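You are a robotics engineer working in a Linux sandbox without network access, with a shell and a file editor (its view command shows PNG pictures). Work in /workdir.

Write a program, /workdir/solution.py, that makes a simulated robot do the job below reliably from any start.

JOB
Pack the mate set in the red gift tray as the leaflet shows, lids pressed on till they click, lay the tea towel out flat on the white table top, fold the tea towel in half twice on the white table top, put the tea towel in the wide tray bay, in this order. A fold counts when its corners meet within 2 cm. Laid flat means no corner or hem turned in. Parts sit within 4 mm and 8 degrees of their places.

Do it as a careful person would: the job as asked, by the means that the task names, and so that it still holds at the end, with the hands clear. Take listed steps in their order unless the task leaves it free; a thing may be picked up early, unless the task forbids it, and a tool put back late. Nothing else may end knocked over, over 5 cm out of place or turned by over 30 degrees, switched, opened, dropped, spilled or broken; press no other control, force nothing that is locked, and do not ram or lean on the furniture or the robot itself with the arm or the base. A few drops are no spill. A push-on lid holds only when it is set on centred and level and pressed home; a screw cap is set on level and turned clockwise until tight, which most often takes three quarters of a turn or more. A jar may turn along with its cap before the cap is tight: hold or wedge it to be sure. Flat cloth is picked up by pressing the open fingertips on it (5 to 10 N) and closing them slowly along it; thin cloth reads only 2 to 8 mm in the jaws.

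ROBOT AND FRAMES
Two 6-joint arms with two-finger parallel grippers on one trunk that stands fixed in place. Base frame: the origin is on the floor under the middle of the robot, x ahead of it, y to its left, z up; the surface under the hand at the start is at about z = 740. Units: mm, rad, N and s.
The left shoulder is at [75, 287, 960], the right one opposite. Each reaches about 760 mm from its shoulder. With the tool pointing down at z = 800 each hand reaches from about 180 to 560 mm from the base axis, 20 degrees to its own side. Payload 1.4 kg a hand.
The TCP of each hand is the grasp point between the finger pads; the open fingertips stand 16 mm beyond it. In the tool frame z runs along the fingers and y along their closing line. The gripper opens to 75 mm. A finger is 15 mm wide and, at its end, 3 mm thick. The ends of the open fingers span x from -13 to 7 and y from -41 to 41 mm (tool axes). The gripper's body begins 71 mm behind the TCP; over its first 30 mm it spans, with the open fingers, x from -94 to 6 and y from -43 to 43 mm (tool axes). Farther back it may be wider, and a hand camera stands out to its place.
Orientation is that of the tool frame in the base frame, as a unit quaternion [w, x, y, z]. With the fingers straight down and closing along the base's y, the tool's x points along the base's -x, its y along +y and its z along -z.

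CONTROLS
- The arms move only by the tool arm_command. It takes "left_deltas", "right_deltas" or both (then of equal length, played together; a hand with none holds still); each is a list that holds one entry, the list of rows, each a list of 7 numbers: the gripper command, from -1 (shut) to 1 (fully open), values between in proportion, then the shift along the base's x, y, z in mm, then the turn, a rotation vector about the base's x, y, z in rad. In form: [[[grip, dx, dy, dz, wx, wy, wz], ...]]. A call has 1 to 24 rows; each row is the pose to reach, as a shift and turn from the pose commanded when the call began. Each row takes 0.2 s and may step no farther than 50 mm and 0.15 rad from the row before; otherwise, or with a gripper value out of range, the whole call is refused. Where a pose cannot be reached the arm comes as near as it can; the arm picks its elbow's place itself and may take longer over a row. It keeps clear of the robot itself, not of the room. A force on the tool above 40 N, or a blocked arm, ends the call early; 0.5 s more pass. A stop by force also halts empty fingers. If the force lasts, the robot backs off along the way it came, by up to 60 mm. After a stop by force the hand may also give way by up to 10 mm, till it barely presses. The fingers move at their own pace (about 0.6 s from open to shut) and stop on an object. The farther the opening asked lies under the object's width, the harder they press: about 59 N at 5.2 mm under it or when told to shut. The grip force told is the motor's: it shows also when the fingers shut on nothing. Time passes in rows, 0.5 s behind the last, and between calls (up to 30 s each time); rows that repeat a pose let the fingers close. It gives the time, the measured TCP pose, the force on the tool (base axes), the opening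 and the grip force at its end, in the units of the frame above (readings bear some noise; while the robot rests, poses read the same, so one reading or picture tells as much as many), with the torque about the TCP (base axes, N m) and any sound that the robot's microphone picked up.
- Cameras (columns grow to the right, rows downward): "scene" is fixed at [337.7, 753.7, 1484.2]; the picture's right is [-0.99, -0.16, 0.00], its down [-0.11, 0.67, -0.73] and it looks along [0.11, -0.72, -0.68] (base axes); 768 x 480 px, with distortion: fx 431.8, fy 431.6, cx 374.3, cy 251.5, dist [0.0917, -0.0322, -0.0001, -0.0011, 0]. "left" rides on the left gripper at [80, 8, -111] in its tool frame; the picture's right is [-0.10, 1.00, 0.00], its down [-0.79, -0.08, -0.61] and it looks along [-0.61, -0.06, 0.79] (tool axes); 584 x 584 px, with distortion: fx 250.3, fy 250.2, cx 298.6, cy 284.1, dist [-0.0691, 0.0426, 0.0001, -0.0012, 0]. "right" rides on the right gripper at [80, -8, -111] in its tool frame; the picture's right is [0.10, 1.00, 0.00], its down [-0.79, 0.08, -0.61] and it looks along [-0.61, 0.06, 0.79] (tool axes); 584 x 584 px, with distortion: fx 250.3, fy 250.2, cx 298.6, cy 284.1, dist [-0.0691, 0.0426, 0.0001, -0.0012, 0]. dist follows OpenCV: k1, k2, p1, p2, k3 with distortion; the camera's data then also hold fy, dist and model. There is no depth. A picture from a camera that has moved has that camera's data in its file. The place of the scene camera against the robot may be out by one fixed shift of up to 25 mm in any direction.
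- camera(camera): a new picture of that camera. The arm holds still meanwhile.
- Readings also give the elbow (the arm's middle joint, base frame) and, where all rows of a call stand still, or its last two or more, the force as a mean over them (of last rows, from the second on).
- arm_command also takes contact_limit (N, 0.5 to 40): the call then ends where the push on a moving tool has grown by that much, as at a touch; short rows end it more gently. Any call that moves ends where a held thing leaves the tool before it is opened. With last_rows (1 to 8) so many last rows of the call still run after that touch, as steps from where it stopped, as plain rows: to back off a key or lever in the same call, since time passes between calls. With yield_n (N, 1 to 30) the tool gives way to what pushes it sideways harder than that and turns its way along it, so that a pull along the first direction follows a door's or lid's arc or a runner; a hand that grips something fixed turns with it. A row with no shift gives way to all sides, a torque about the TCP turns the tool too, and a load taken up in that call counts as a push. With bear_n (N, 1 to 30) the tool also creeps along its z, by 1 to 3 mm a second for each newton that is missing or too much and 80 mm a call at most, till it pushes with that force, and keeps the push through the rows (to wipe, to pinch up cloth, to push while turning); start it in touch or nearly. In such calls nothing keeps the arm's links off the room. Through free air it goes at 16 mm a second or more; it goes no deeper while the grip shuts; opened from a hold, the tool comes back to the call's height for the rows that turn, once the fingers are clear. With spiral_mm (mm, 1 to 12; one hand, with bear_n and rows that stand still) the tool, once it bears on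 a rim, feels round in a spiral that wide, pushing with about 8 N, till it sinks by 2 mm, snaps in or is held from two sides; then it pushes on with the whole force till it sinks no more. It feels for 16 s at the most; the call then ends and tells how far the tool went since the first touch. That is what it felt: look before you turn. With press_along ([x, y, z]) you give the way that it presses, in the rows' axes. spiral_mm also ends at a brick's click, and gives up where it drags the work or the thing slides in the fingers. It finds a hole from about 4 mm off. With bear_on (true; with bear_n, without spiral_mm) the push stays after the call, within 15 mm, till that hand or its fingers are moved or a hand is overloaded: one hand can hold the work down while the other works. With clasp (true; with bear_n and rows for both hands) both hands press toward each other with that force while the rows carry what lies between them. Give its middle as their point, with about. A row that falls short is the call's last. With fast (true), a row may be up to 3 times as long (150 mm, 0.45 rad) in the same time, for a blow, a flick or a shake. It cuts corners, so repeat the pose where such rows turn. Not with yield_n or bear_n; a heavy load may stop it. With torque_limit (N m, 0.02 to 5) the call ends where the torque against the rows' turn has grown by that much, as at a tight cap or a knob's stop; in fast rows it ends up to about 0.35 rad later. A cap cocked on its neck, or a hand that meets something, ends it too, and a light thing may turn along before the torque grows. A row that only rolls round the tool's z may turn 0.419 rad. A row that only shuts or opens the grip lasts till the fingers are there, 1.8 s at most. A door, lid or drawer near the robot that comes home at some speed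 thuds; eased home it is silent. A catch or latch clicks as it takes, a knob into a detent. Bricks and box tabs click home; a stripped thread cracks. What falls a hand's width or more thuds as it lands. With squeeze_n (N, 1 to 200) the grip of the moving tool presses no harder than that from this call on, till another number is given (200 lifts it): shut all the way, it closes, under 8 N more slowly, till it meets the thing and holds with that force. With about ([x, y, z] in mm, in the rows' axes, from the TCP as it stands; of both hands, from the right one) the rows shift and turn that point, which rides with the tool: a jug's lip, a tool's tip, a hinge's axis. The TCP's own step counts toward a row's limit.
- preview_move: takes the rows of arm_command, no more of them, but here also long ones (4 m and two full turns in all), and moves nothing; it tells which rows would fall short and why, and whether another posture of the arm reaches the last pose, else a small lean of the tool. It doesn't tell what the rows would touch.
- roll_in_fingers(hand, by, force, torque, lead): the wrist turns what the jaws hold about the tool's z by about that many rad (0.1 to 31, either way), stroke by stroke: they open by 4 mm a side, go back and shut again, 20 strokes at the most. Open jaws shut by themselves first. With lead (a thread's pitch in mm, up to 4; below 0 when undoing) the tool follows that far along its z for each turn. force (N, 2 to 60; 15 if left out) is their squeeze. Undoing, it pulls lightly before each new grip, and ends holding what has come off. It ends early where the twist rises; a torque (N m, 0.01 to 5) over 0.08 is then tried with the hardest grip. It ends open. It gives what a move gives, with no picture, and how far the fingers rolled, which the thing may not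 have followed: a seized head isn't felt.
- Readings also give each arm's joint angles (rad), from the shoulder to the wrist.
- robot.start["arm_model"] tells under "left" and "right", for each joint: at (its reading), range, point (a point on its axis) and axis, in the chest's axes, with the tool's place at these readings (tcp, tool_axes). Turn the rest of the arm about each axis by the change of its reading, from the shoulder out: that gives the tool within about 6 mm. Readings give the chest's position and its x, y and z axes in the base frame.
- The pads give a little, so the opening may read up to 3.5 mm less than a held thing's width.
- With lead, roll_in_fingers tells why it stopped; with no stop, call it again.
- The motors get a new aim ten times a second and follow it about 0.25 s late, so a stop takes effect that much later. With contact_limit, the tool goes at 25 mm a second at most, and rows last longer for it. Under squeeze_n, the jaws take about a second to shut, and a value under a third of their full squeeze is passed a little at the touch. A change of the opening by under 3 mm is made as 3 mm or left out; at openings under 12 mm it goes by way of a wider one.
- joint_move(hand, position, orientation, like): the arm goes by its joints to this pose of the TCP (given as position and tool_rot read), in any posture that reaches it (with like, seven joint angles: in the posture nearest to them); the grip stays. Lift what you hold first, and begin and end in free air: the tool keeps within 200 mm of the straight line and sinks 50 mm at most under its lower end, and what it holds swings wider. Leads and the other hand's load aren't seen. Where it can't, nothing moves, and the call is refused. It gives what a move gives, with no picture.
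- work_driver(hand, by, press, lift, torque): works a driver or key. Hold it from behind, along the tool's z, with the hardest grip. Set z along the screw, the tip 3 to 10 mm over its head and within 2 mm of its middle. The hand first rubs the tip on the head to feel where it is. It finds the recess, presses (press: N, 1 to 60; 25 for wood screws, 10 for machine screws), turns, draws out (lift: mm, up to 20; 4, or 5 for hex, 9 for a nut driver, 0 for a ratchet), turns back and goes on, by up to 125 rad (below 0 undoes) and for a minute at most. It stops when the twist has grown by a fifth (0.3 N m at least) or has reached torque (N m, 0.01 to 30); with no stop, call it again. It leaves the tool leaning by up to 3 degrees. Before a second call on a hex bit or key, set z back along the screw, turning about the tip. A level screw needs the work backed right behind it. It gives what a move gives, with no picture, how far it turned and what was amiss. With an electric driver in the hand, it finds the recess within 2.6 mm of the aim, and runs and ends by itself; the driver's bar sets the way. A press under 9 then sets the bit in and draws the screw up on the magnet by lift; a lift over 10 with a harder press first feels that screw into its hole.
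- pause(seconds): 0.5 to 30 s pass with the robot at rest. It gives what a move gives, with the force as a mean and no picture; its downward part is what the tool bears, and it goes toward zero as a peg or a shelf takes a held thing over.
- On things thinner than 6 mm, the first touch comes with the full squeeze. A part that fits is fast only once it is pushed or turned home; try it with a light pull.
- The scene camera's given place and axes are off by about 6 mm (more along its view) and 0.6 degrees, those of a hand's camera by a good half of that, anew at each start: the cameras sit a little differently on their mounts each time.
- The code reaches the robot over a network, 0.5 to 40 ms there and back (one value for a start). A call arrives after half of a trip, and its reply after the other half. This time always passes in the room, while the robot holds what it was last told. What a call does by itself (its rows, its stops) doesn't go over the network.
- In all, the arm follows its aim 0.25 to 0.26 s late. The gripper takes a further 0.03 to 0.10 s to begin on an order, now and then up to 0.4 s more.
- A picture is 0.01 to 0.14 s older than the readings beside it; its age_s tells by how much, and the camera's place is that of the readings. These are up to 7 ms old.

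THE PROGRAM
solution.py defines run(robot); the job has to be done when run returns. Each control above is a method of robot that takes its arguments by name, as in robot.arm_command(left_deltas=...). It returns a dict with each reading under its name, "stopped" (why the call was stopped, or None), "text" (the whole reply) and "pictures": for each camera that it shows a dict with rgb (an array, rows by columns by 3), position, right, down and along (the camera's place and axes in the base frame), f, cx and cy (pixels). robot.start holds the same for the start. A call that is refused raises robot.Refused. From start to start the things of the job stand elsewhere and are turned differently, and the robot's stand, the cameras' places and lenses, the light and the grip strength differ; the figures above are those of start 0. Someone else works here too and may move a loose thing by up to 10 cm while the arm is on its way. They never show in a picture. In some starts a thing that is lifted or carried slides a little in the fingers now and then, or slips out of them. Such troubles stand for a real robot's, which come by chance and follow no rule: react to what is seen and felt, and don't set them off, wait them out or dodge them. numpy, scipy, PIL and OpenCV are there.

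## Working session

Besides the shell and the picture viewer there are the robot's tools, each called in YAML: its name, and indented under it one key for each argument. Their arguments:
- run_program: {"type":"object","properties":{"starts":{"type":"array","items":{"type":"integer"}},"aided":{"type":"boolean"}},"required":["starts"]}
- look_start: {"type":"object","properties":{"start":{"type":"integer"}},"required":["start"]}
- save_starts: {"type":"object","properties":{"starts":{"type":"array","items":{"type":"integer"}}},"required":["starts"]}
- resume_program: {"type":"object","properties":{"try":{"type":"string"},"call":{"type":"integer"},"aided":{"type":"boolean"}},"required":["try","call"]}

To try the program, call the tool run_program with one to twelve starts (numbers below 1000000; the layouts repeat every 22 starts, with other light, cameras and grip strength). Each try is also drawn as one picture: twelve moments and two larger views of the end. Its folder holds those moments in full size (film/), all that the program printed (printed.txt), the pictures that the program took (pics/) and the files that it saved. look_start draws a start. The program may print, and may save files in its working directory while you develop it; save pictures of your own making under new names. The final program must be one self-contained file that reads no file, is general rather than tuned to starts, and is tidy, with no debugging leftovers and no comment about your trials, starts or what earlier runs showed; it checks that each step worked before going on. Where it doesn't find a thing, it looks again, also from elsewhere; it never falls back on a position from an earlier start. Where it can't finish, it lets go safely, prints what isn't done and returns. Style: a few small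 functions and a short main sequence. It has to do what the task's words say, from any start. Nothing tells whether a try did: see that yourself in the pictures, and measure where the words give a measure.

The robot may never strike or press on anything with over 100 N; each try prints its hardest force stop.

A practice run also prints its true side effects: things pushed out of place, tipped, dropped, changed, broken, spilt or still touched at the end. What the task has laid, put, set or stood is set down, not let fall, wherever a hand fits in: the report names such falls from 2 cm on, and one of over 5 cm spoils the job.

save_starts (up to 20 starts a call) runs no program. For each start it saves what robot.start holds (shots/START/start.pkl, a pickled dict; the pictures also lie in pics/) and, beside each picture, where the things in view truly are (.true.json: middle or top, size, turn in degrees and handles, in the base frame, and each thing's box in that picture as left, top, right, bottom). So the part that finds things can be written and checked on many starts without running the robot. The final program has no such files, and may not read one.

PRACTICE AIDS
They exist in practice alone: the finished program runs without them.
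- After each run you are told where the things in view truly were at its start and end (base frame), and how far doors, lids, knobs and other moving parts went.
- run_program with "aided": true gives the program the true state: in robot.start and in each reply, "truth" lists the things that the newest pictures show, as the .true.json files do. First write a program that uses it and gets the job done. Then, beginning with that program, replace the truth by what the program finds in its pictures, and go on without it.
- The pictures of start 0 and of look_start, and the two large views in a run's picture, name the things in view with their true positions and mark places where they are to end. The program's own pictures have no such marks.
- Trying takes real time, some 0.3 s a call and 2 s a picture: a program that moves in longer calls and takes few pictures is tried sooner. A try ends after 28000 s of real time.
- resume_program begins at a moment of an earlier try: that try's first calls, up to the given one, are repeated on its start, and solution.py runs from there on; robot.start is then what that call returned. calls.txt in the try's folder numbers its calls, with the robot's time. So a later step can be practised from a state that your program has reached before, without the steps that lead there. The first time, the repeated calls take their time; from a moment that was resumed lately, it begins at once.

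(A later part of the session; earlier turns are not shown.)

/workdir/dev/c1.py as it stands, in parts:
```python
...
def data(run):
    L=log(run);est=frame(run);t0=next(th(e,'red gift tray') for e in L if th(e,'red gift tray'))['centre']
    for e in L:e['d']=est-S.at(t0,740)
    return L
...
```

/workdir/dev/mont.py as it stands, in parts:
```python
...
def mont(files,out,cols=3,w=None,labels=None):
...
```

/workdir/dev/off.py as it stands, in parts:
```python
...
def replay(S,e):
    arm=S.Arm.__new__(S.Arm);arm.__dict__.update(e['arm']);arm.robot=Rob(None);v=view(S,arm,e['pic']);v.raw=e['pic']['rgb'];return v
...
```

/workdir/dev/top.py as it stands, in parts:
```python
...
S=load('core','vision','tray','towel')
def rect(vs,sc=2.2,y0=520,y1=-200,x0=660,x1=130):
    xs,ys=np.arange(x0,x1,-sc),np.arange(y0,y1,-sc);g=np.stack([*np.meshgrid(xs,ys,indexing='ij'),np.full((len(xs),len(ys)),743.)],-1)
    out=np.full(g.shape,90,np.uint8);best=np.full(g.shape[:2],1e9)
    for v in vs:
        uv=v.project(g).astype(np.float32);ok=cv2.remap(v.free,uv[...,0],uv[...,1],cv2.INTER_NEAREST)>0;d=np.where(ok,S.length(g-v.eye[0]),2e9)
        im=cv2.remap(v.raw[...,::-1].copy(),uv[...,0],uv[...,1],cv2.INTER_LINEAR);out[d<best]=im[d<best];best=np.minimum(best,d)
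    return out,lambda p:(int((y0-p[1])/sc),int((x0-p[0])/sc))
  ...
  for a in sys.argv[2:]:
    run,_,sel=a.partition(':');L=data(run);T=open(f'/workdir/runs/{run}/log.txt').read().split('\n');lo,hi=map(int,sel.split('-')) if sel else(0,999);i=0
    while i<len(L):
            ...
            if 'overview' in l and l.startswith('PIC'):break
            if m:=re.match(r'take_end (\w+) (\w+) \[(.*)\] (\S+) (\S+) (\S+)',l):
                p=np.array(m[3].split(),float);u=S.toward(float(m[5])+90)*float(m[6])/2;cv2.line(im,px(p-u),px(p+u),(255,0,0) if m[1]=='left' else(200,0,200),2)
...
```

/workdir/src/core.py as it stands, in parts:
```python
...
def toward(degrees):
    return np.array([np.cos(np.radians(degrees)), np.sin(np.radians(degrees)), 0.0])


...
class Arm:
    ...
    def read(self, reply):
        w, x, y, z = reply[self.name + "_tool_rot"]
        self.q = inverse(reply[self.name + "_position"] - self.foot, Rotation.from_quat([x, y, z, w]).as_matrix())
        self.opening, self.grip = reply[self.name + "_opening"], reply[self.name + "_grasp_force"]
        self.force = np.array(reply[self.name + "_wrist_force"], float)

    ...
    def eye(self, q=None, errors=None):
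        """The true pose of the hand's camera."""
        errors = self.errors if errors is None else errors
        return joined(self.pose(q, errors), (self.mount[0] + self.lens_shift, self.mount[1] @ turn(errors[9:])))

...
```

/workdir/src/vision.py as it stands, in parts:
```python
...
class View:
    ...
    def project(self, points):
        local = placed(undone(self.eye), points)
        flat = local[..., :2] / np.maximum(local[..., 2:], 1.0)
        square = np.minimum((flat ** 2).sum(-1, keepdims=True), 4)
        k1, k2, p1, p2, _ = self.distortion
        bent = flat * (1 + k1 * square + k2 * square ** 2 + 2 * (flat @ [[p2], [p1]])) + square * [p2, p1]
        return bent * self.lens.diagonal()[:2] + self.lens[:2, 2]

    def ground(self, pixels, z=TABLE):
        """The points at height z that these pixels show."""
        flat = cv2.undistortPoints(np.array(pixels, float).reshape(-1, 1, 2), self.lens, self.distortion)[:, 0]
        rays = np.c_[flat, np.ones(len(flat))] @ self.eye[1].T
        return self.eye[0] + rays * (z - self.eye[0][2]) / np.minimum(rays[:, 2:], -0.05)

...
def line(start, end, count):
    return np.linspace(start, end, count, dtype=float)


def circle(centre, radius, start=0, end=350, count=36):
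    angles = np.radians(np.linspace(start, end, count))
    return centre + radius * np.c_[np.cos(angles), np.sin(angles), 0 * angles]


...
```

View /workdir/v/a.png

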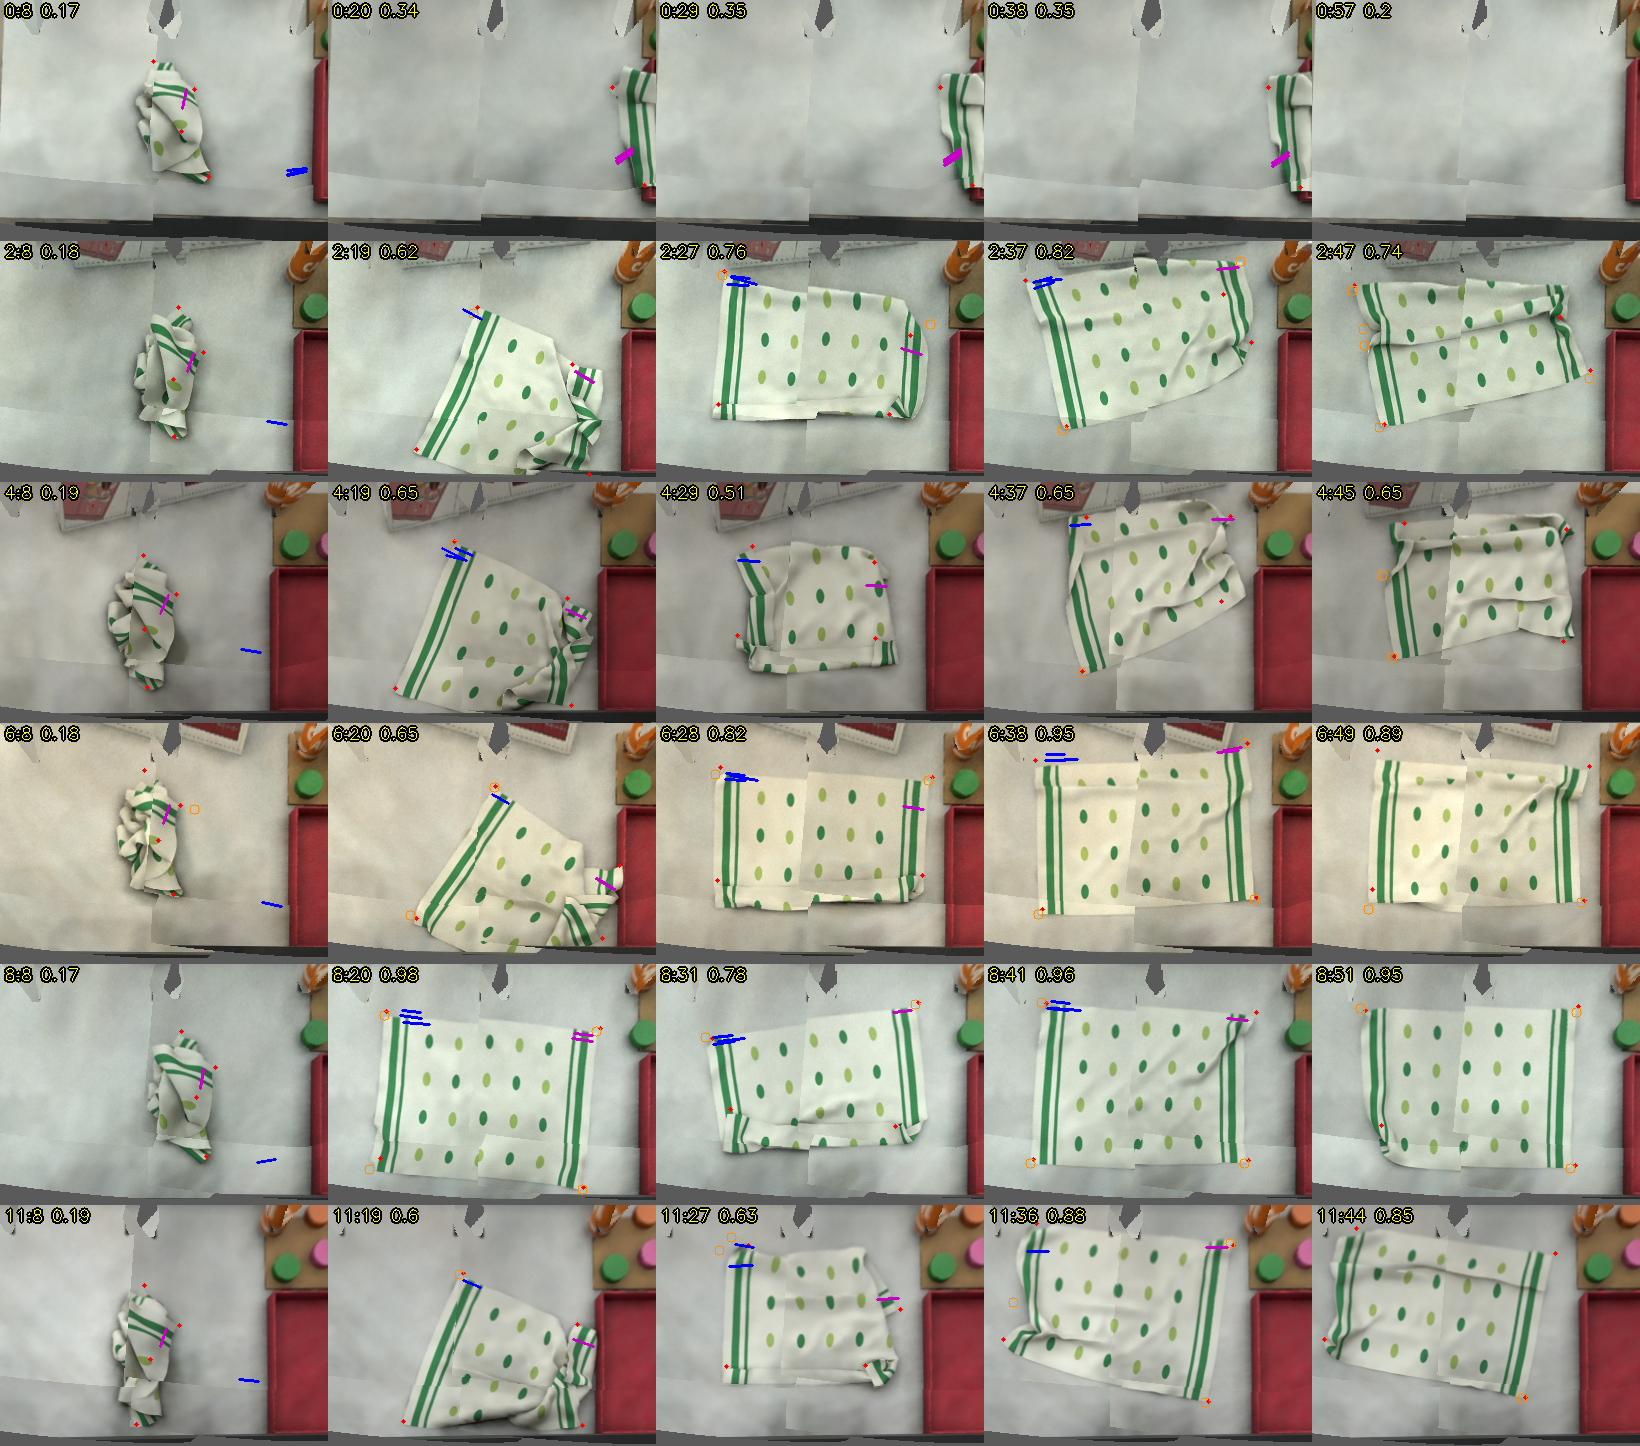

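```bash
cd /workdir/dev; cat heap.py c1.py mont.py; sed -n 1,60p ../src/x12.py; sed -n 1,45p ../src/x13.py; for r in 020 024; do for d in ../runs/${r}_start*; do echo -n "${d##*/} "; grep -E "^variant|^held|^stripe_end|^take_end" $d/log.txt | head -3 | tr '\n' ' ' | cut -c1-200; echo; done; done
```

```text
"""heap.py cols run:pic ... : zoom on the heap, turned so that base x is up, with true corners"""
from top import *
ims=[];labs=[]
for a in sys.argv[2:]:
    run,i=a.split(':');L=data(run);e=L[int(i)];v=replay(S,e);t=np.array(th(e,'tea towel')['own_corners'])+e['d'];c=t.mean(0)
    im,px=rect([v],0.85,c[1]+150,c[1]-130,c[0]+190,c[0]-200)
    for k,p in enumerate(t):
        q=px(v.ground(v.project(p),743)[0]);cv2.circle(im,q,3,(0,0,255),-1);cv2.putText(im,f'{k} z{p[2]-740:.0f}',(q[0]+5,q[1]),0,.4,(0,0,255))
    ims.append(im);labs.append(f"{run[9:]}:{i} {v.eye[0][:2].round()}")
mont(ims,'../v/a.png',int(sys.argv[1]),None,labs)
from off import *
import re,os
S=load('core','vision','tray')
np.set_printoptions(precision=2)
def frame(run):
    t=open(glob.glob(f'/workdir/runs/{run}')[0]+'/log.txt').read();m=re.search(r'^cal \[([^\]]*)\]',t,re.M)
    if not m:return frame(max(r for r in map(os.path.basename,glob.glob('/workdir/runs/*_'+run.split('_')[1])) if r<run))
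    return np.array(m.group(1).split(),float)
N={'green yerba tin':('tin','green'),'pink sugar tin':('tin','pink'),'orange coffee tin':('tin','orange'),'wooden mate cup':('cup','cup'),'green tin lid':('lid','green'),'pink tin lid':('lid','pink'),'orange tin lid':('lid','orange')}
def data(run):
    L=log(run);est=frame(run);t0=next(th(e,'red gift tray') for e in L if th(e,'red gift tray'))['centre']
    for e in L:e['d']=est-S.at(t0,740)
    return L
if __name__=='__main__':
  C={};im=np.full((600,900,3),255,np.uint8)
  for s in(0,3,7,12):
    for e in data(f'008_start{s}')[8:]:
        if not e['tag'].startswith(('survey','hover','near','up','done')):continue
        v=replay(S,e)
        for t in e['truth']:
            if t['name'] in N and t['tilt']<12:
                c=t['centre']+e['d'];u=S.unit(S.at(v.eye[0]-c,0));k=N[t['name']]
                P=c+np.array([u*27+[0,0,z] for z in(-15,15,20)]) if k[0]!='lid' else S.circle(c+[0,0,8],12,count=6)
                if v.shows(P).all():
                    uv=v.project(P);C.setdefault(k,[]).append([np.median(S.sample(l,uv)) for l in(v.r-v.g,v.g-v.b,v.r)])
            if t['name']=='mate set board':
                P=np.array([t['centre']+e['d']+[-72,y,-12] for y in(-190,-30,60,130)])
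                if v.shows(P).all():C.setdefault(('board',),[]).append([np.median(S.sample(l,v.project(P))) for l in(v.r-v.g,v.g-v.b,v.r)])
        sub=(v.free>0)&(np.random.rand(584,584)<.004)
        for a,b,c in zip((v.r-v.g)[sub],(v.g-v.b)[sub],v.raw[sub]):cv2.circle(im,(int(450+a*250),int(430-b*200)),1,tuple(int(x) for x in c[::-1]),-1)
  for k,c in C.items():print(k,len(c),np.percentile(c,[8,50,92],axis=0).T.round(2).tolist())
  for a in np.arange(-1.5,2.1,.5):cv2.line(im,(int(450+a*250),0),(int(450+a*250),600),(200,200,200));cv2.line(im,(0,int(430-a*200)),(900,int(430-a*200)),(200,200,200))
  cv2.imwrite('../v/a.png',im)
import os
if os.path.exists('/workdir/v/a.png'):os.remove('/workdir/v/a.png')
import sys,cv2,numpy as np
def mont(files,out,cols=3,w=None,labels=None):
    ims=[cv2.imread(f) if isinstance(f,str) else f for f in files]
    if w: ims=[cv2.resize(i,(w,int(round(i.shape[0]*w/i.shape[1]))),interpolation=cv2.INTER_AREA) for i in ims]
    H=max(i.shape[0] for i in ims);W=max(i.shape[1] for i in ims)
    rows=(len(ims)+cols-1)//cols
    M=np.zeros((rows*H,cols*W,3),np.uint8)
    for k,i in enumerate(ims):
        i=i.copy()
        lab=labels[k] if labels else (files[k].split('/')[-1][:-4] if isinstance(files[k],str) else str(k))
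        cv2.putText(i,str(lab),(4,16),0,0.55,(0,0,0),3);cv2.putText(i,str(lab),(4,16),0,0.55,(0,255,255),1)
        M[k//cols*H:k//cols*H+i.shape[0],k%cols*W:k%cols*W+i.shape[1]]=i
    cv2.imwrite(out,M)
if __name__=='__main__':
    out,cols,w=sys.argv[1],int(sys.argv[2]),int(sys.argv[3])
    mont(sys.argv[4:],out,cols,w or None)

def apart(a, b):
    return (cdist(placed(a, HAND_BALLS[:, :3]), placed(b, HAND_BALLS[:, :3])) - HAND_BALLS[:, 3] - HAND_BALLS[:, 3:]).min()
def main(robot):
    L, R = Arm(robot, 'left'), Arm(robot, 'right')
    def rows(arm, poses):
        o = forward(arm.q + arm.lag); return [[[1.0, *map(float, pose[0] - arm.foot - o[0]), *map(float, turn_vector(pose[1] @ o[1].T))] for pose in poses]]
    p = crease_poses([L, R], 330, 15, np.array([400, 120, 900.]), 60)
    travel({a: [p[a]] for a in p})
    def check(name, span, tilt, way):
        P = [crease_poses([L, R], span, tilt, *w) for w in way]
        r = robot.preview_move(right_deltas=rows(R, [p[R] for p in P]), left_deltas=rows(L, [p[L] for p in P]))
        say(name, 'apart', [round(apart(p[L], p[R])) for p in P], 'base', round(min(off_base(p[a]) for p in P for a in p)), r['text'][:260].replace('\n', ' '))
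        say('    lean', *[[round(np.degrees(length(turn_vector(p[a][1] @ facing(w[1], -a.side * tilt).T)))) for p, w in zip(P, way)] for a in (R, L)])
    for yc, th in product((150, 182), (18, 24)):
        C = np.array([375, yc, 742.])
        up, down = fold_way(np.array([380, yc + 36, 742.]), 90, C + 86 * toward(th), 90 + th, -172, 30)
        check(f'f1 {yc} {th}', 430, 0, up + down)
        for tilt, ye, yaw in ((24, 110, 85),):
            up, down = fold_way(C, th, np.array([310, ye, 742.]), yaw, 230, 25)
            check(f'f2 {yc} {tilt} {ye} {yaw}', 124, tilt, [(C + 60 * UP, th), (C, th)] + up + down)
    for yaw, lean, x in product((90, 105), (25, 32, 40), (260, 280, 300)):
        pose = tip_at(np.array([x + 22, 100, 754.]), turn(toward(yaw) * np.radians(-lean)) @ facing(yaw))
        say(yaw, lean, x, R.reaches(*pose), round(off_base(pose)), robot.preview_move(right_deltas=rows(R, [pose]))['text'][:100])

def rel(): c = corners(); return (c - c.mean(0)).round().astype(int).tolist()
def strip_pose(b):
    R = b.right; cs = report(b, 'fold1'); c = corners() + b.d; c = c[np.argsort(c[:, 1])]
    two = [corner_near([k for k in cs if k[1][0, 1] > 0], e.mean(0), 40) or (at(e.mean(0), CLOTH), about(2, np.pi / 2) @ about(0, np.pi)) for e in (c[:2], c[2:])]
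    pose = along_hem(*two); TAG[0] = 'T fold aim'
    return by_dots(look_down(b, R, placed(pose, [230, 70, 0]), facing(20)), pose, [230, 85, 0], CLOTH + 4) or pose
def second(b, gap, push):
    L, R = b.left, b.right; pose = strip_pose(b); before = corners()
    yaw = wrap(heading(pose[1][:, 1]), 180); mid = placed(pose, [230, 86, 0]); span = 122
    high = crease_poses([L, R], span + 60, 24, mid + 130 * UP, yaw)
    travel({L: [(high[L][0] + [0, 120, 0], high[L][1])], R: [high[R]]}, 40, 20); travel({L: [high[L]]}, 30, 20)
    spots = {a: (mid + a.side * span / 2 * toward(yaw), facing(yaw, -a.side * 24)) for a in (R, L)}
    ok = pinch(spots, gap, push); TAG[0] = 'T pinched'; View(R); View(L); say('MID2', gap, push, mid, yaw, R.opening, L.opening, (corners() - before)[:, :2].tolist())
    crease(b, spots, 24, np.array([310, 110, 0.]), 85, 230, 25); report(b, 'fold2')
    return np.array([310, 110, CLOTH])
def transport(b, p, lean):
    R = b.right; TAG[0] = 'T packet'; look_down(b, R, p + [60, 0, 0], facing(85)); c = corners().mean(0) + b.d
    u = toward(-5); p = p + u * ((c - p) @ u - 228) + 18 * u
    f = turn(toward(85) * np.radians(-lean)) @ facing(85); R.gap = 44; low = tip_at(p, f)[0] + (22 * np.sin(np.radians(lean)) + 1) * UP; rows = lambda ys: {R: [(low + y * u + z * UP, f) for y, z in ys]}
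    travel(rows([(-20, 70), (-25, 12)]), 30, 4); play(rows([(-25, 3), (-22, 0), (-15, 0), (-5, 0), (5, 0), (12, 0), (12, 0)]), pushes=[0, 1, 1, 1, 1, 1, 1])
    TAG[0] = 'T scooped'; View(R)
    g = np.r_[np.linspace(40, 12, 6), [0] * 5]; k = np.radians(lean)
    play(rows([(12 - (44 - w) / 2 * np.cos(k) * 0.5, -(44 - w) / 2 * np.sin(k) * 0.8) for w in np.maximum(g, 12)]), {R: g})
    if R.opening > 25: fingers({R: 0})
    say('MID3', R.opening, R.grip); View(R); say('RESULT pinched', rel())
    t = tips(R); F = {R: facing(90)}; sweep({R: [t + [25, 0, 60]]}, {R: f}, 20); sweep({R: [t + [120, 0, 200], t + [130, -20, 275]]}, F, 20)
    bay = placed(b.tray, BAY); way = [[bay[0] + 112 - d, bay[1], TABLE + 8 + h] for d, h in taut_way(215, 20)]
    sweep({R: [[380, bay[1] + 60, 1030], at(way[0], 1030), way[0], way[0]]}, F, 20); scene('bay hang'); say('RESULT bayhang', rel())
    sweep({R: way[1:4]}, F, 15); sweep({R: way[4:]}, {R: about(1, np.radians(20)) @ F[R]}, 15)
    fingers({R: 36}); release([R], 36); TAG[0] = 'T bay'; look_down(b, R, bay, facing(0), 230); c = corners()
    say('RESULT bay', rel(), TRUTH['tea towel']['top_z'], c.mean(0) + b.d - bay)
def main(robot):
    b = fresh(robot); N = [0, 1, 2, 3, 4, 5, 6, 7, 8, 10, 11, 12].index(start_no())
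    V.update(swings=[(24, 60), (60,), (40,)][N % 3], film=N in (0, 1, 8, 10), lays=4); say('variant', V)
    four = spread(b); scene('flat')
    first_fold(b, four)
    p = second(b, *[(72, 16), (62, 12)][N % 2])
    transport(b, p, 30)
020_start0 variant {'lays': 4, 'open': 'B'} take_end right False [433.4  91.1 742. ] 0 112 44 held [(2.0, 59.3)] 

020_start1 variant {'lays': 4, 'open': 'C'} take_end right False [372.7 151.4 742. ] 0 116 44 held [(1.8, 53.3)] 

020_start10 variant {'lays': 4, 'open': 'B'} take_end right False [460.9  37.8 742. ] 0 145 44 held [(2.1, 56.1)] 

020_start11 variant {'lays': 4, 'open': 'C'} take_end right False [366.7 132.5 742. ] 0 105 44 held [(2.3, 57.0)] 

020_start12 variant {'lays': 4, 'open': 'E'} take_end right False [468.6  72.6 742. ] 0 104 44 held [(0.0, 46.0)] 

020_start2 variant {'lays': 4, 'open': 'E'} take_end right False [386.6  78.6 742. ] 0 104 44 held [(2.4, 52.5)] 

020_start3 variant {'lays': 4, 'open': 'B'} take_end right False [383.5  27.1 742. ] 0 116 44 held [(1.7, 49.9)] 

020_start4 variant {'lays': 4, 'open': 'C'} take_end right False [383.7 137.1 742. ] 0 110 44 held [(1.9, 50.3)] 

020_start5 variant {'lays': 4, 'open': 'E'} take_end right False [358.8 105.6 742. ] 0 92 44 held [(2.8, 50.2)] 

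020_start6 variant {'lays': 4, 'open': 'B'} take_end right False [448.5 123.5 742. ] 0 107 44 held [(0.0, 44.4)] 

020_start7 variant {'lays': 4, 'open': 'C'} take_end right False [412.6 129.9 742. ] 0 100 44 held [(4.1, 53.6)] 

020_start8 variant {'lays': 4, 'open': 'E'} take_end right False [402.7  50.4 742. ] 0 111 44 held [(2.2, 60.2)] 

024_start0 variant {'lays': 4, 'swings': (24, 60), 'film': True} take_end right False [433.2  92.9 742. ] 0 119 44 held [(2.0, 59.1)] 

024_start1 variant {'lays': 4, 'swings': (60,), 'film': True} take_end right False [372.5 151.1 742. ] 0 117 44 held [(1.8, 53.2)] 

024_start10 variant {'lays': 4, 'swings': (24, 60), 'film': False} take_end right False [460.6  39.5 742. ] 0 142 44 held [(3.2, 5.7)] 

024_start11 variant {'lays': 4, 'swings': (60,), 'film': True} take_end right False [366.4 132.6 742. ] 0 104 44 held [(2.4, 57.2)] 

024_start12 variant {'lays': 4, 'swings': (40,), 'film': False} take_end right False [467.8  75.1 742. ] 0 109 44 held [(0.0, 46.5)] 

024_start2 variant {'lays': 4, 'swings': (40,), 'film': False} take_end right False [387.3  79.5 742. ] 0 102 44 held [(2.4, 53.1)] 

024_start3 variant {'lays': 4, 'swings': (24, 60), 'film': False} take_end right False [383.4  29.2 742. ] 0 112 44 held [(1.9, 50.5)] 

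024_start4 variant {'lays': 4, 'swings': (60,), 'film': False} take_end right False [384.2 137.2 742. ] 0 109 44 held [(2.9, 13.2)] 

024_start5 variant {'lays': 4, 'swings': (40,), 'film': False} take_end right False [359.3 105.6 742. ] 0 92 44 held [(3.0, 50.4)] 

024_start6 variant {'lays': 4, 'swings': (24, 60), 'film': False} take_end right False [448.2 123.3 742. ] 0 107 44 held [(0.0, 30.2)] 

024_start7 variant {'lays': 4, 'swings': (60,), 'film': False} take_end right False [412.9 130.8 742. ] 0 99 44 held [(2.2, 53.7)] 

024_start8 variant {'lays': 4, 'swings': (40,), 'film': True} take_end right False [403.2  52.  742. ] 0 108 44 held [(1.9, 60.4)] 
```

```bash
cd /workdir/dev; cat ../src/vision.py; sed -n '/^stripe_end/,/hang/p' ../runs/031_start4/log.txt | cut -c1-190 | head -50
```

```text
# ---------------------------------------------------------------- pictures

FINGER_INSIDE = np.array([[-6.0, 0, 15.7], [-31, 0, -19.3]])
FINGER_OUTSIDE = np.array([[6.0, 3.4, 11.9], [6, 7.4, -10.6], [6, 17.8, -35.2]])


def finger_edges(side, opening):
    """The inner and the outer edge of a finger as the camera sees them, in the tool's frame."""
    return [(edge + [0, opening / 2, 0]) * [1, side, 1] for edge in (FINGER_INSIDE, FINGER_OUTSIDE)]


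class View:
    """A picture of a hand's camera. The table is about 1 in `rgb`; r, g and b are the logarithms."""

    def __init__(self, arm):
        reply = arm.robot.camera(camera=arm.name)
        picture = reply["pictures"][arm.name]
        point, frame = joined(camera_pose(picture), undone(arm.mount))
        arm.q = inverse(point - arm.foot, frame)
        keep(reply, arm.name, arm)  #D
        self.arm, self.q, self.eye, self.hand = arm, arm.q, arm.eye(), arm.pose()
        self.lens = np.array([[picture["f"], 0, picture["cx"]], [0, picture["fy"], picture["cy"]], [0, 0, 1]])
        self.distortion = np.array(picture["dist"], float)
        self.rgb = cv2.GaussianBlur(np.array(picture["rgb"], np.float32), (0, 0), 0.8) / np.float32(arm.white)
        self.r, self.g, self.b = np.moveaxis(np.log(self.rgb + 0.02), 2, 0)
        self.free = self.beside_hand()

    def beside_hand(self):
        """Mask of the pixels that the hand does not cover."""
        covered = np.zeros(self.r.shape, np.uint8)
        for side in (1, -1):
            inside, outside = finger_edges(side, self.arm.opening)
            root = [outside[-1] + (outside[-1] - outside[-2]) * 1.2, inside[-1] + [0, 0, -20]]
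            shape = self.project(placed(self.hand, np.vstack([inside[::-1], outside, root])))
            cv2.fillPoly(covered, [np.int32(shape)], 1)
        covered = cv2.dilate(covered, np.ones((7, 7)))
        covered[366:, 90:500] = covered[430:] = 1
        return np.pad(1 - covered[3:-3, 3:-3], 3)

    def project(self, points):
        local = placed(undone(self.eye), points)
        flat = local[..., :2] / np.maximum(local[..., 2:], 1.0)
        square = np.minimum((flat ** 2).sum(-1, keepdims=True), 4)
        k1, k2, p1, p2, _ = self.distortion
        bent = flat * (1 + k1 * square + k2 * square ** 2 + 2 * (flat @ [[p2], [p1]])) + square * [p2, p1]
        return bent * self.lens.diagonal()[:2] + self.lens[:2, 2]

    def ground(self, pixels, z=TABLE):
        """The points at height z that these pixels show."""
        flat = cv2.undistortPoints(np.array(pixels, float).reshape(-1, 1, 2), self.lens, self.distortion)[:, 0]
        rays = np.c_[flat, np.ones(len(flat))] @ self.eye[1].T
        return self.eye[0] + rays * (z - self.eye[0][2]) / np.minimum(rays[:, 2:], -0.05)

    def tint(self, weights):
        return weights[0] * self.r + weights[1] * self.g + weights[2] * self.b

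    def hide(self, points):
        """Leaves out the part of the picture that the hull of these points covers."""
        ahead = points[placed(undone(self.eye), points)[:, 2] > 15]
        if len(ahead):
            cv2.fillConvexPoly(self.free, cv2.convexHull(np.int32(self.project(ahead))), 0)

    def shows(self, points):
        return sample(self.free, self.project(points), 0) > 0


def sample(layer, pixels, order=1):
    return map_coordinates(layer, [pixels[..., 1], pixels[..., 0]], order=order)


def ramp(value, low, high):
    return np.clip((value - low) / (high - low), 0, 1)


def line(start, end, count):
    return np.linspace(start, end, count, dtype=float)


def circle(centre, radius, start=0, end=350, count=36):
    angles = np.radians(np.linspace(start, end, count))
    return centre + radius * np.c_[np.cos(angles), np.sin(angles), 0 * angles]


def find_edge(view, points, layer, reach):
    """Looks across a curve for the step at which the layer rises toward the curve's left."""
    pixels = view.project(points)
    normals = unit(np.gradient(pixels, axis=0)[:, ::-1] * [1, -1])
    offsets = np.arange(-reach - 1.5, reach + 1.51, 0.5)
    across = pixels[:, None] + normals[:, None] * offsets[:, None]
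    values, free = sample(layer, across), sample(view.free, across, 0)
    colours = np.dstack([sample(view.rgb[..., channel], across) for channel in range(3)])
    rise = (values[:, 4:] - values[:, :-4]) * free[:, 4:] * free[:, :-4]
    change = length(colours[:, 4:] - colours[:, :-4])
    near = np.abs(np.arange(rise.shape[1]) - rise.argmax(1)[:, None]) <= 2
    best, each = (change * near)[:, 1:-1].argmax(1) + 1, np.arange(len(points))
    before, peak, after = (change[each, best + k] for k in (-1, 0, 1))
    offset = offsets[best + 2] + np.clip((after - before) / (4 * (2 * peak - before - after) + 1e-9), -0.25, 0.25)
    good = (rise[each, best] > 0.1) & (free[each, best - 1] * free[each, best + 5] > 0) & view.shows(points)
    return pixels + normals * offset[:, None], normals * good[:, None]


def fit(views, outline, guess, spread, reaches=(8, 4, 2)):
    """Moves a thing's pose until its outline lies on the edges in the pictures.

    `outline(view, eye)` gives curves in the thing's own frame, each with the layer to look in.
    `spread` tells how far the pose may be from the guess: three shifts in mm and three turns in degrees.
    Returns the pose and the share of the outline that was found."""
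    def pose_for(x):
        return joined(guess, ((x * spread)[:3], turn(np.radians(x * spread)[3:])))

    def misses(x):
        pose = pose_for(x)
        return np.concatenate([((view.project(placed(pose, points)) - pixels) * normals).sum(1)
                               for view, points, pixels, normals in found] + [2 * x])

    x = np.zeros(6)
    for reach in reaches:
        pose, found = pose_for(x), []
        for view in views:
            curves = outline(view, placed(undone(pose), view.eye[0]))
            edges = [(points, *find_edge(view, placed(pose, points), layer, reach)) for points, layer in curves]
            found.append((view, *map(np.vstack, zip(*edges))))
        x = least_squares(misses, x, loss="soft_l1", f_scale=max(0.4, reach / 8), max_nfev=12).x
    hit = np.concatenate([normals.any(1) for *_, normals in found]) & (np.abs(misses(x)[:-6]) < 1.2)
    shown = sum(view.shows(placed(pose, points)).sum() for view, points, *_ in found)
    FITS.append((found, hit))  #D
    return pose_for(x), hit.sum() / max(shown, min(len(hit) * 0.6, 100))


def largest_patch(mask):
    count, labels, stats, _ = cv2.connectedComponentsWithStats(np.uint8(mask), connectivity=4)
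    return labels == 1 + stats[1:, 4].argmax() if count > 1 else labels > 0


def pixels_of(mask):
    return np.argwhere(mask)[:, ::-1]
stripe_end [385.  145.2 742. ] [0.4 0.9 0. ] [[335.2 201.7 741. ]
 [499.2 204.7 741. ]
 [413.2 132.7 741. ]
 [207.2 195.7 741. ]]
take_end right False [390.2 158.2 742. ] 0 68 42
  t45.2 r88 r n6 [390.2 158.1 782.5] e [-1.6  1.1  3. ] [ 0.2 -0.6 -0.1] F [0.6 1.1 0.8] op 42.0  
  t47.0 r109 r n6 [390.2 158.1 759.5] e [-0.2  0.5  3.1] [ 0.2  0.2 -0.1] F [-1.4 -0.4  8. ] op 42.0  
floor [5.1]
  t60.3 r150 r n12 [390.2 158.1 762.6] e [-2.5  1.3 -0.6] [0.2 0.8 0.2] F [-1.  -0.2 11.3] op 7.7  
  t62.3 r165 r n5 [390.2 158.1 774.6] e [-1.2  1.3  0.3] [0.7 0.6 0.1] F [-1.3 -0.9  0.6] op 4.3  
held [(4.3, 49.9)]
  t67.8 r185 r n25 [ 344.1 -140.6  987. ] e [ 0.2  1.1 -3.2] [-0.2  0.6  0.4] F [3.3 3.  2.5] op 4.1  
  t68.5 r188 r n25 [ 344.1 -140.6  987. ] e [ 0.7 -1.1  0.1] [ 0.1  0.1 -0.4] F [ 0.4  1.6 -0.8] op 4.1  
  t69.4 r191 r n2 [ 344.1 -140.6  987. ] e [0.1 0.1 0.4] [ 0.1 -0.5  0.2] F [2.5 0.2 0.4] op 4.1  
  t72.1 r202 l n11 [295.   58.7 942. ] e [-1.2  3.4 -0.3] [ 0.3 -0.4  0.2] F [-2.   0.9 -1.1] op 74.9  
PIC 13 left T end [[436, -13, 741], [430, -165, 778], [322, -176, 972], [312, 17, 743]] 0.19 1005.0
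  t73.5 r208 r n4 [ 344.1 -205.6  957. ] e [-1.7 -0.4  0.4] [ 0.3 -0.1  0.1] F [3.1 1.6 0.2] op 4.1  
  t74.4 r211 l n2 [295.   58.7 942. ] e [ 0.6 -0.1 -0.1] [ 0.1  0.3 -0.3] F [-2.1  2.2 -1.1] op 74.9  
PIC 14 left T end [[436, -18, 741], [420, -208, 747], [318, -240, 943], [308, 9, 743]] 0.23 976.0
  t75.8 r216 r n4 [ 344.1 -270.6  927. ] e [-0.5  2.   0.1] [ 0.1 -0.2 -0. ] F [ 0.8  0.2 -0.2] op 4.1  
  t76.9 r219 l n3 [270.2  46.9 882. ] e [3.  0.7 3.8] [-0.2 -0.6  0.1] F [0.5 0.8 0.8] op 74.9  
PIC 15 left T end [[439, -22, 743], [425, -214, 746], [319, -302, 912], [284, -25, 741]] 0.25 945.0
stripe_end [278.2 -43.3 742. ] [ 1.  -0.1 -0. ] [[ 440.2  -20.3  743. ]
 [ 426.2 -212.3  746. ]
 [ 320.2 -300.3  912. ]
 [ 285.2  -23.3  741. ]]
  t78.2 r225 l n4 [303.4 -45.  882. ] e [-4.4  0.4 -2.7] [0.3 0.1 0.1] F [-3.5  3.6 -1.4] op 74.9  
PIC 16 left T end [[439, -22, 743], [425, -214, 746], [319, -302, 912], [284, -25, 741]] 0.25 945.0
stripe_end [279.1 -42.7 742. ] [ 1.  -0.1 -0. ] [[ 440.2  -20.3  743. ]
 [ 426.2 -212.3  746. ]
 [ 320.2 -300.3  912. ]
 [ 285.2  -23.3  741. ]]
take_end left False [288.  -31.3 742. ] 0 -8 42
  t80.0 r231 l n6 [288.  -31.3 781. ] e [ 1.2 -0.2 -0.4] [-0.1  0.2 -0.3] F [ 1.7 -1.   0.6] op 42.0  
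  t81.7 r237 l n6 [288.  -31.3 758. ] e [1.9 1.2 0.8] [ 0.  -0.5 -0.1] F [0.2 0.  7.9] op 42.0  
floor [2.8]
  t85.5 r249 l n12 [288.  -31.3 758.8] e [3.1 2.2 5.1] [ 1.3 -0.5  0.2] F [-1.3  1.  11.1] op 1.9  
  t87.1 r254 l n5 [288.  -31.3 770.8] e [-0.8 -2.6  0.8] [-0.2  0.4  0.3] F [ 1.2 -0.4 -1.2] op 1.4  
held [(1.4, 50.0)]
  t89.2 r260 r n8 [ 342.7 -268.7 1057.3] e [ 0.8 -0.4 -0.1] [-0.2  0.8  0. ] F [-3.2 -0.3 -2.6] op 4.1  
  t89.2 r260 l n8 [287.2 -33.9 901.6] e [ 0.9 -1.2 -2.2] [ 0.   0.  -0.1] F [ 0.3  0.2 -2. ] op 1.4  
  t92.3 r271 r n13 [404.5  16.3 976.7] e [-3.2 -1.4 -0.7] [-0.7 -0.2  0. ] F [-2.9 -4.  -2.2] op 4.1  
  t92.3 r271 l n13 [400.  288.7 976. ] e [ 3.2 -0.2  3.8] [ 0.2  0.1 -0.2] F [-4.4 -0.1 -1.5] op 1.4  
stretch 270 271
  t93.3 r275 r n2 [404.5  16.3 976.7] e [0.3 0.7 0. ] [-0.   0.1  0.2] F [-4.8 -2.7 -2.4] op 4.1  
  t93.3 r275 l n2 [400.  308.7 976. ] e [-0.3  0.2 -3.6] [ 0.   0.3 -0.1] F [ 3.1 -1.1  0.4] op 1.4  
stretch 290 290
  t94.2 r278 r n2 [404.5  16.3 976.7] e [ 1.7  1.5 -1.2] [ 0.1 -0.1 -0.4] F [3.6 3.6 1.6] op 4.1  
  t94.2 r278 l n2 [400.  328.7 976. ] e [-2.5 -0.6 -2.6] [-0.2  0.5 -0.1] F [-1.5 -0.2 -2.1] op 1.4  
stretch 310 308
```

```bash
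cd /workdir/dev; cat > h2.py <<'E'
"""h2.py cols run ... : the last picture before the first pinch, rectified, with the pinch of this run and of run 020"""
from top import *
ims=[];labs=[]
def first(run):
    T=open(f'/workdir/runs/{run}/log.txt').read().split('\n');k=next(k for k,l in enumerate(T) if l.startswith('take_end'))
    m=re.match(r'take_end (\w+) (\w+) \[(.*)\] (\S+) (\S+) (\S+)',T[k]);i=max(int(l.split()[1]) for l in T[:k] if l.startswith('PIC'))
    return i,np.array(m[3].split(),float),float(m[5]),float(m[6]),next(l for l in T[k:] if l.startswith('held'))
for run in sys.argv[2:]:
    L=data(run);i,p,yaw,gap,held=first(run);e=L[i];v=replay(S,e);t=np.array(th(e,'tea towel')['own_corners'])+e['d'];c=t[2]
    im,px=rect([v],0.45,c[1]+105,c[1]-40,c[0]+70,c[0]-90)
    cv2.circle(im,px(v.ground(v.project(c),743)[0]),3,(0,0,255),-1)
    for (i2,p,yaw,gap,h),col in((first(run),(200,0,200)),(first('020'+run[3:]),(255,0,0))):
        u=S.toward(yaw+90)*gap/2;cv2.line(im,px(p-u),px(p+u),col,2);cv2.putText(im,h[7:10],px(p-u),0,.6,col,2)
    ims.append(im);labs.append(f"{run[9:]}:{i} z{c[2]-740:.0f} {(v.eye[0]-c).round()}")
mont(ims,'../v/a.png',int(sys.argv[1]),None,labs)
E
python3 h2.py 4 031_start{0,1,2,3,4,5,6,7,8,10,11,12}
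```

```text
(no output)
```

View /workdir/v/a.png

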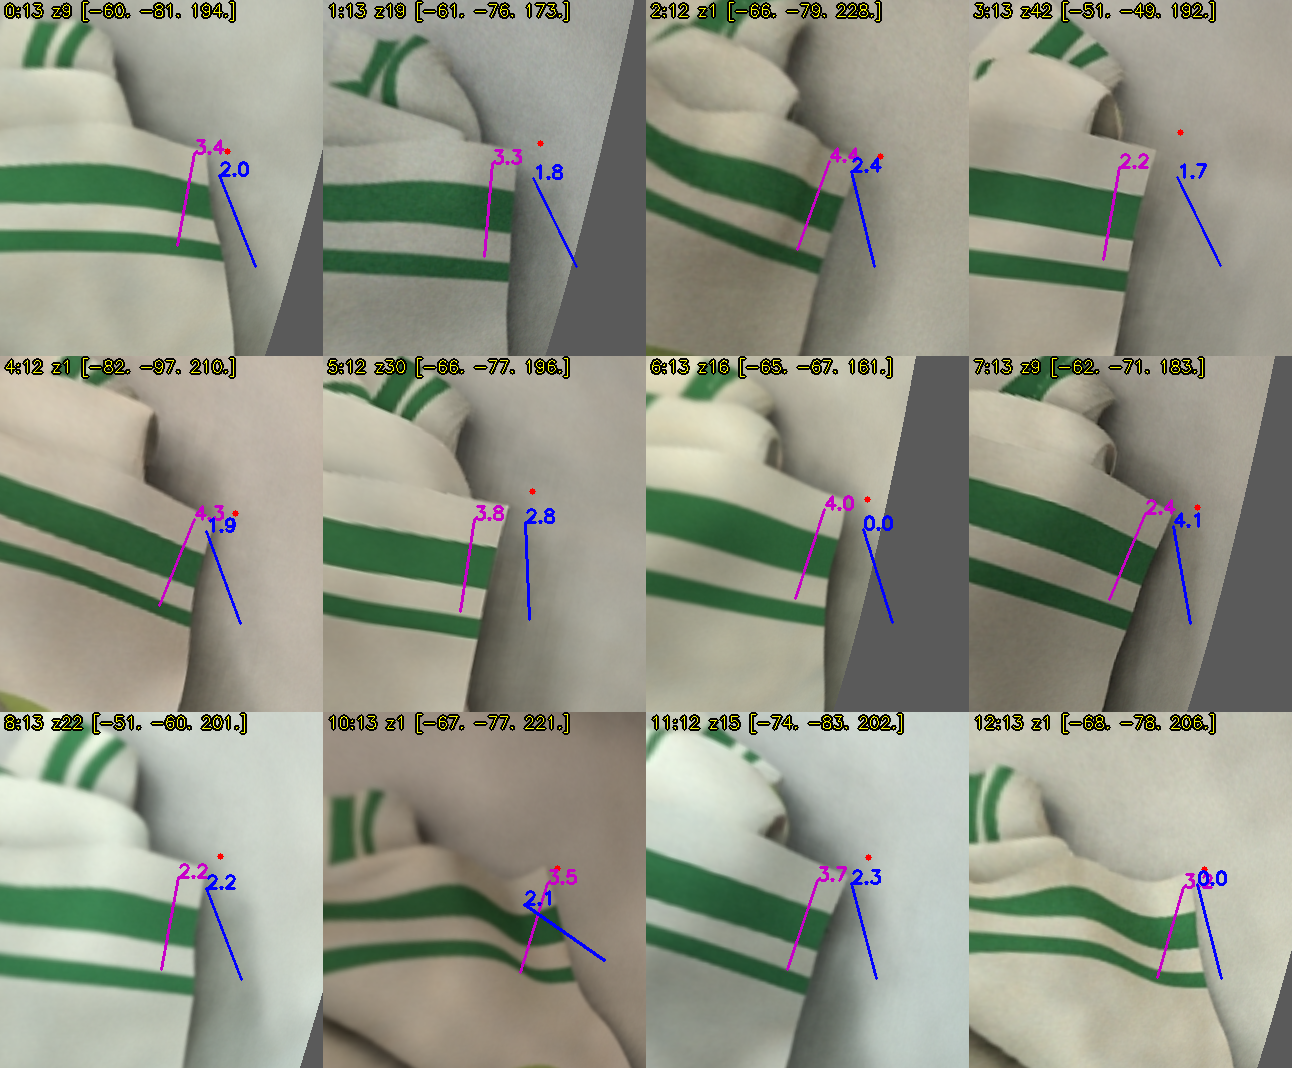

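```bash
cd /workdir/dev; cat > h3.py <<'E'
"""h3.py cols scale run:a-b ... : hand pictures rectified on the table around y=0, true corners numbered, pinches that follow"""
from top import *
ims=[];labs=[]
for a in sys.argv[3:]:
    run,_,sel=a.partition(':');L=data(run);T=open(f'/workdir/runs/{run}/log.txt').read().split('\n')
    I=[i for i,e in enumerate(L) if e['tag'].startswith(sel[1:])] if sel[0]=='@' else range(int(sel.split('-')[0]),int(sel.split('-')[-1])+1)
    for i in I:
        e=L[i]
        if e['cam']=='scene':continue
        v=replay(S,e);c=v.hand[0];sc=float(sys.argv[2]);W=sc*160
        im,px=rect([v],sc,c[1]+W,c[1]-W,c[0]+W,c[0]-W);t=th(e,'tea towel')
        for k,p in enumerate(np.array(t['own_corners'])+e['d'] if t else[]):
            q=px(v.ground(v.project(p),743)[0]);cv2.circle(im,q,3,(0,0,255),-1);cv2.putText(im,f'{k} z{p[2]-740:.0f}',(q[0]+5,q[1]),0,.4,(0,0,255))
        k=next(k for k,l in enumerate(T) if l.startswith(f'PIC {i} '))
        for l in T[k+1:]:
            if l.startswith('PIC'):break
            if m:=re.match(r'take_end (\w+) (\w+) \[(.*)\] (\S+) (\S+) (\S+)',l):
                p=np.array(m[3].split(),float);u=S.toward(float(m[5])+90)*float(m[6])/2;cv2.line(im,px(p-u),px(p+u),(255,0,0) if m[1]=='left' else(200,0,200),2)
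            if l.startswith('held'):cv2.putText(im,l[5:30],(4,36),0,.5,(255,0,0))
        ims.append(im);labs.append(f"{run[9:]}:{i} {e['tag'][2:]} {c[:2].round()}")
mont(ims,'../v/a.png',int(sys.argv[1]),None,labs)
E
python3 h3.py 4 1.3 031_start3:14-17 031_start7:14-17 031_start8:14-17 031_start0:14-17 031_start10:14-17
```

```text
(no output)
```

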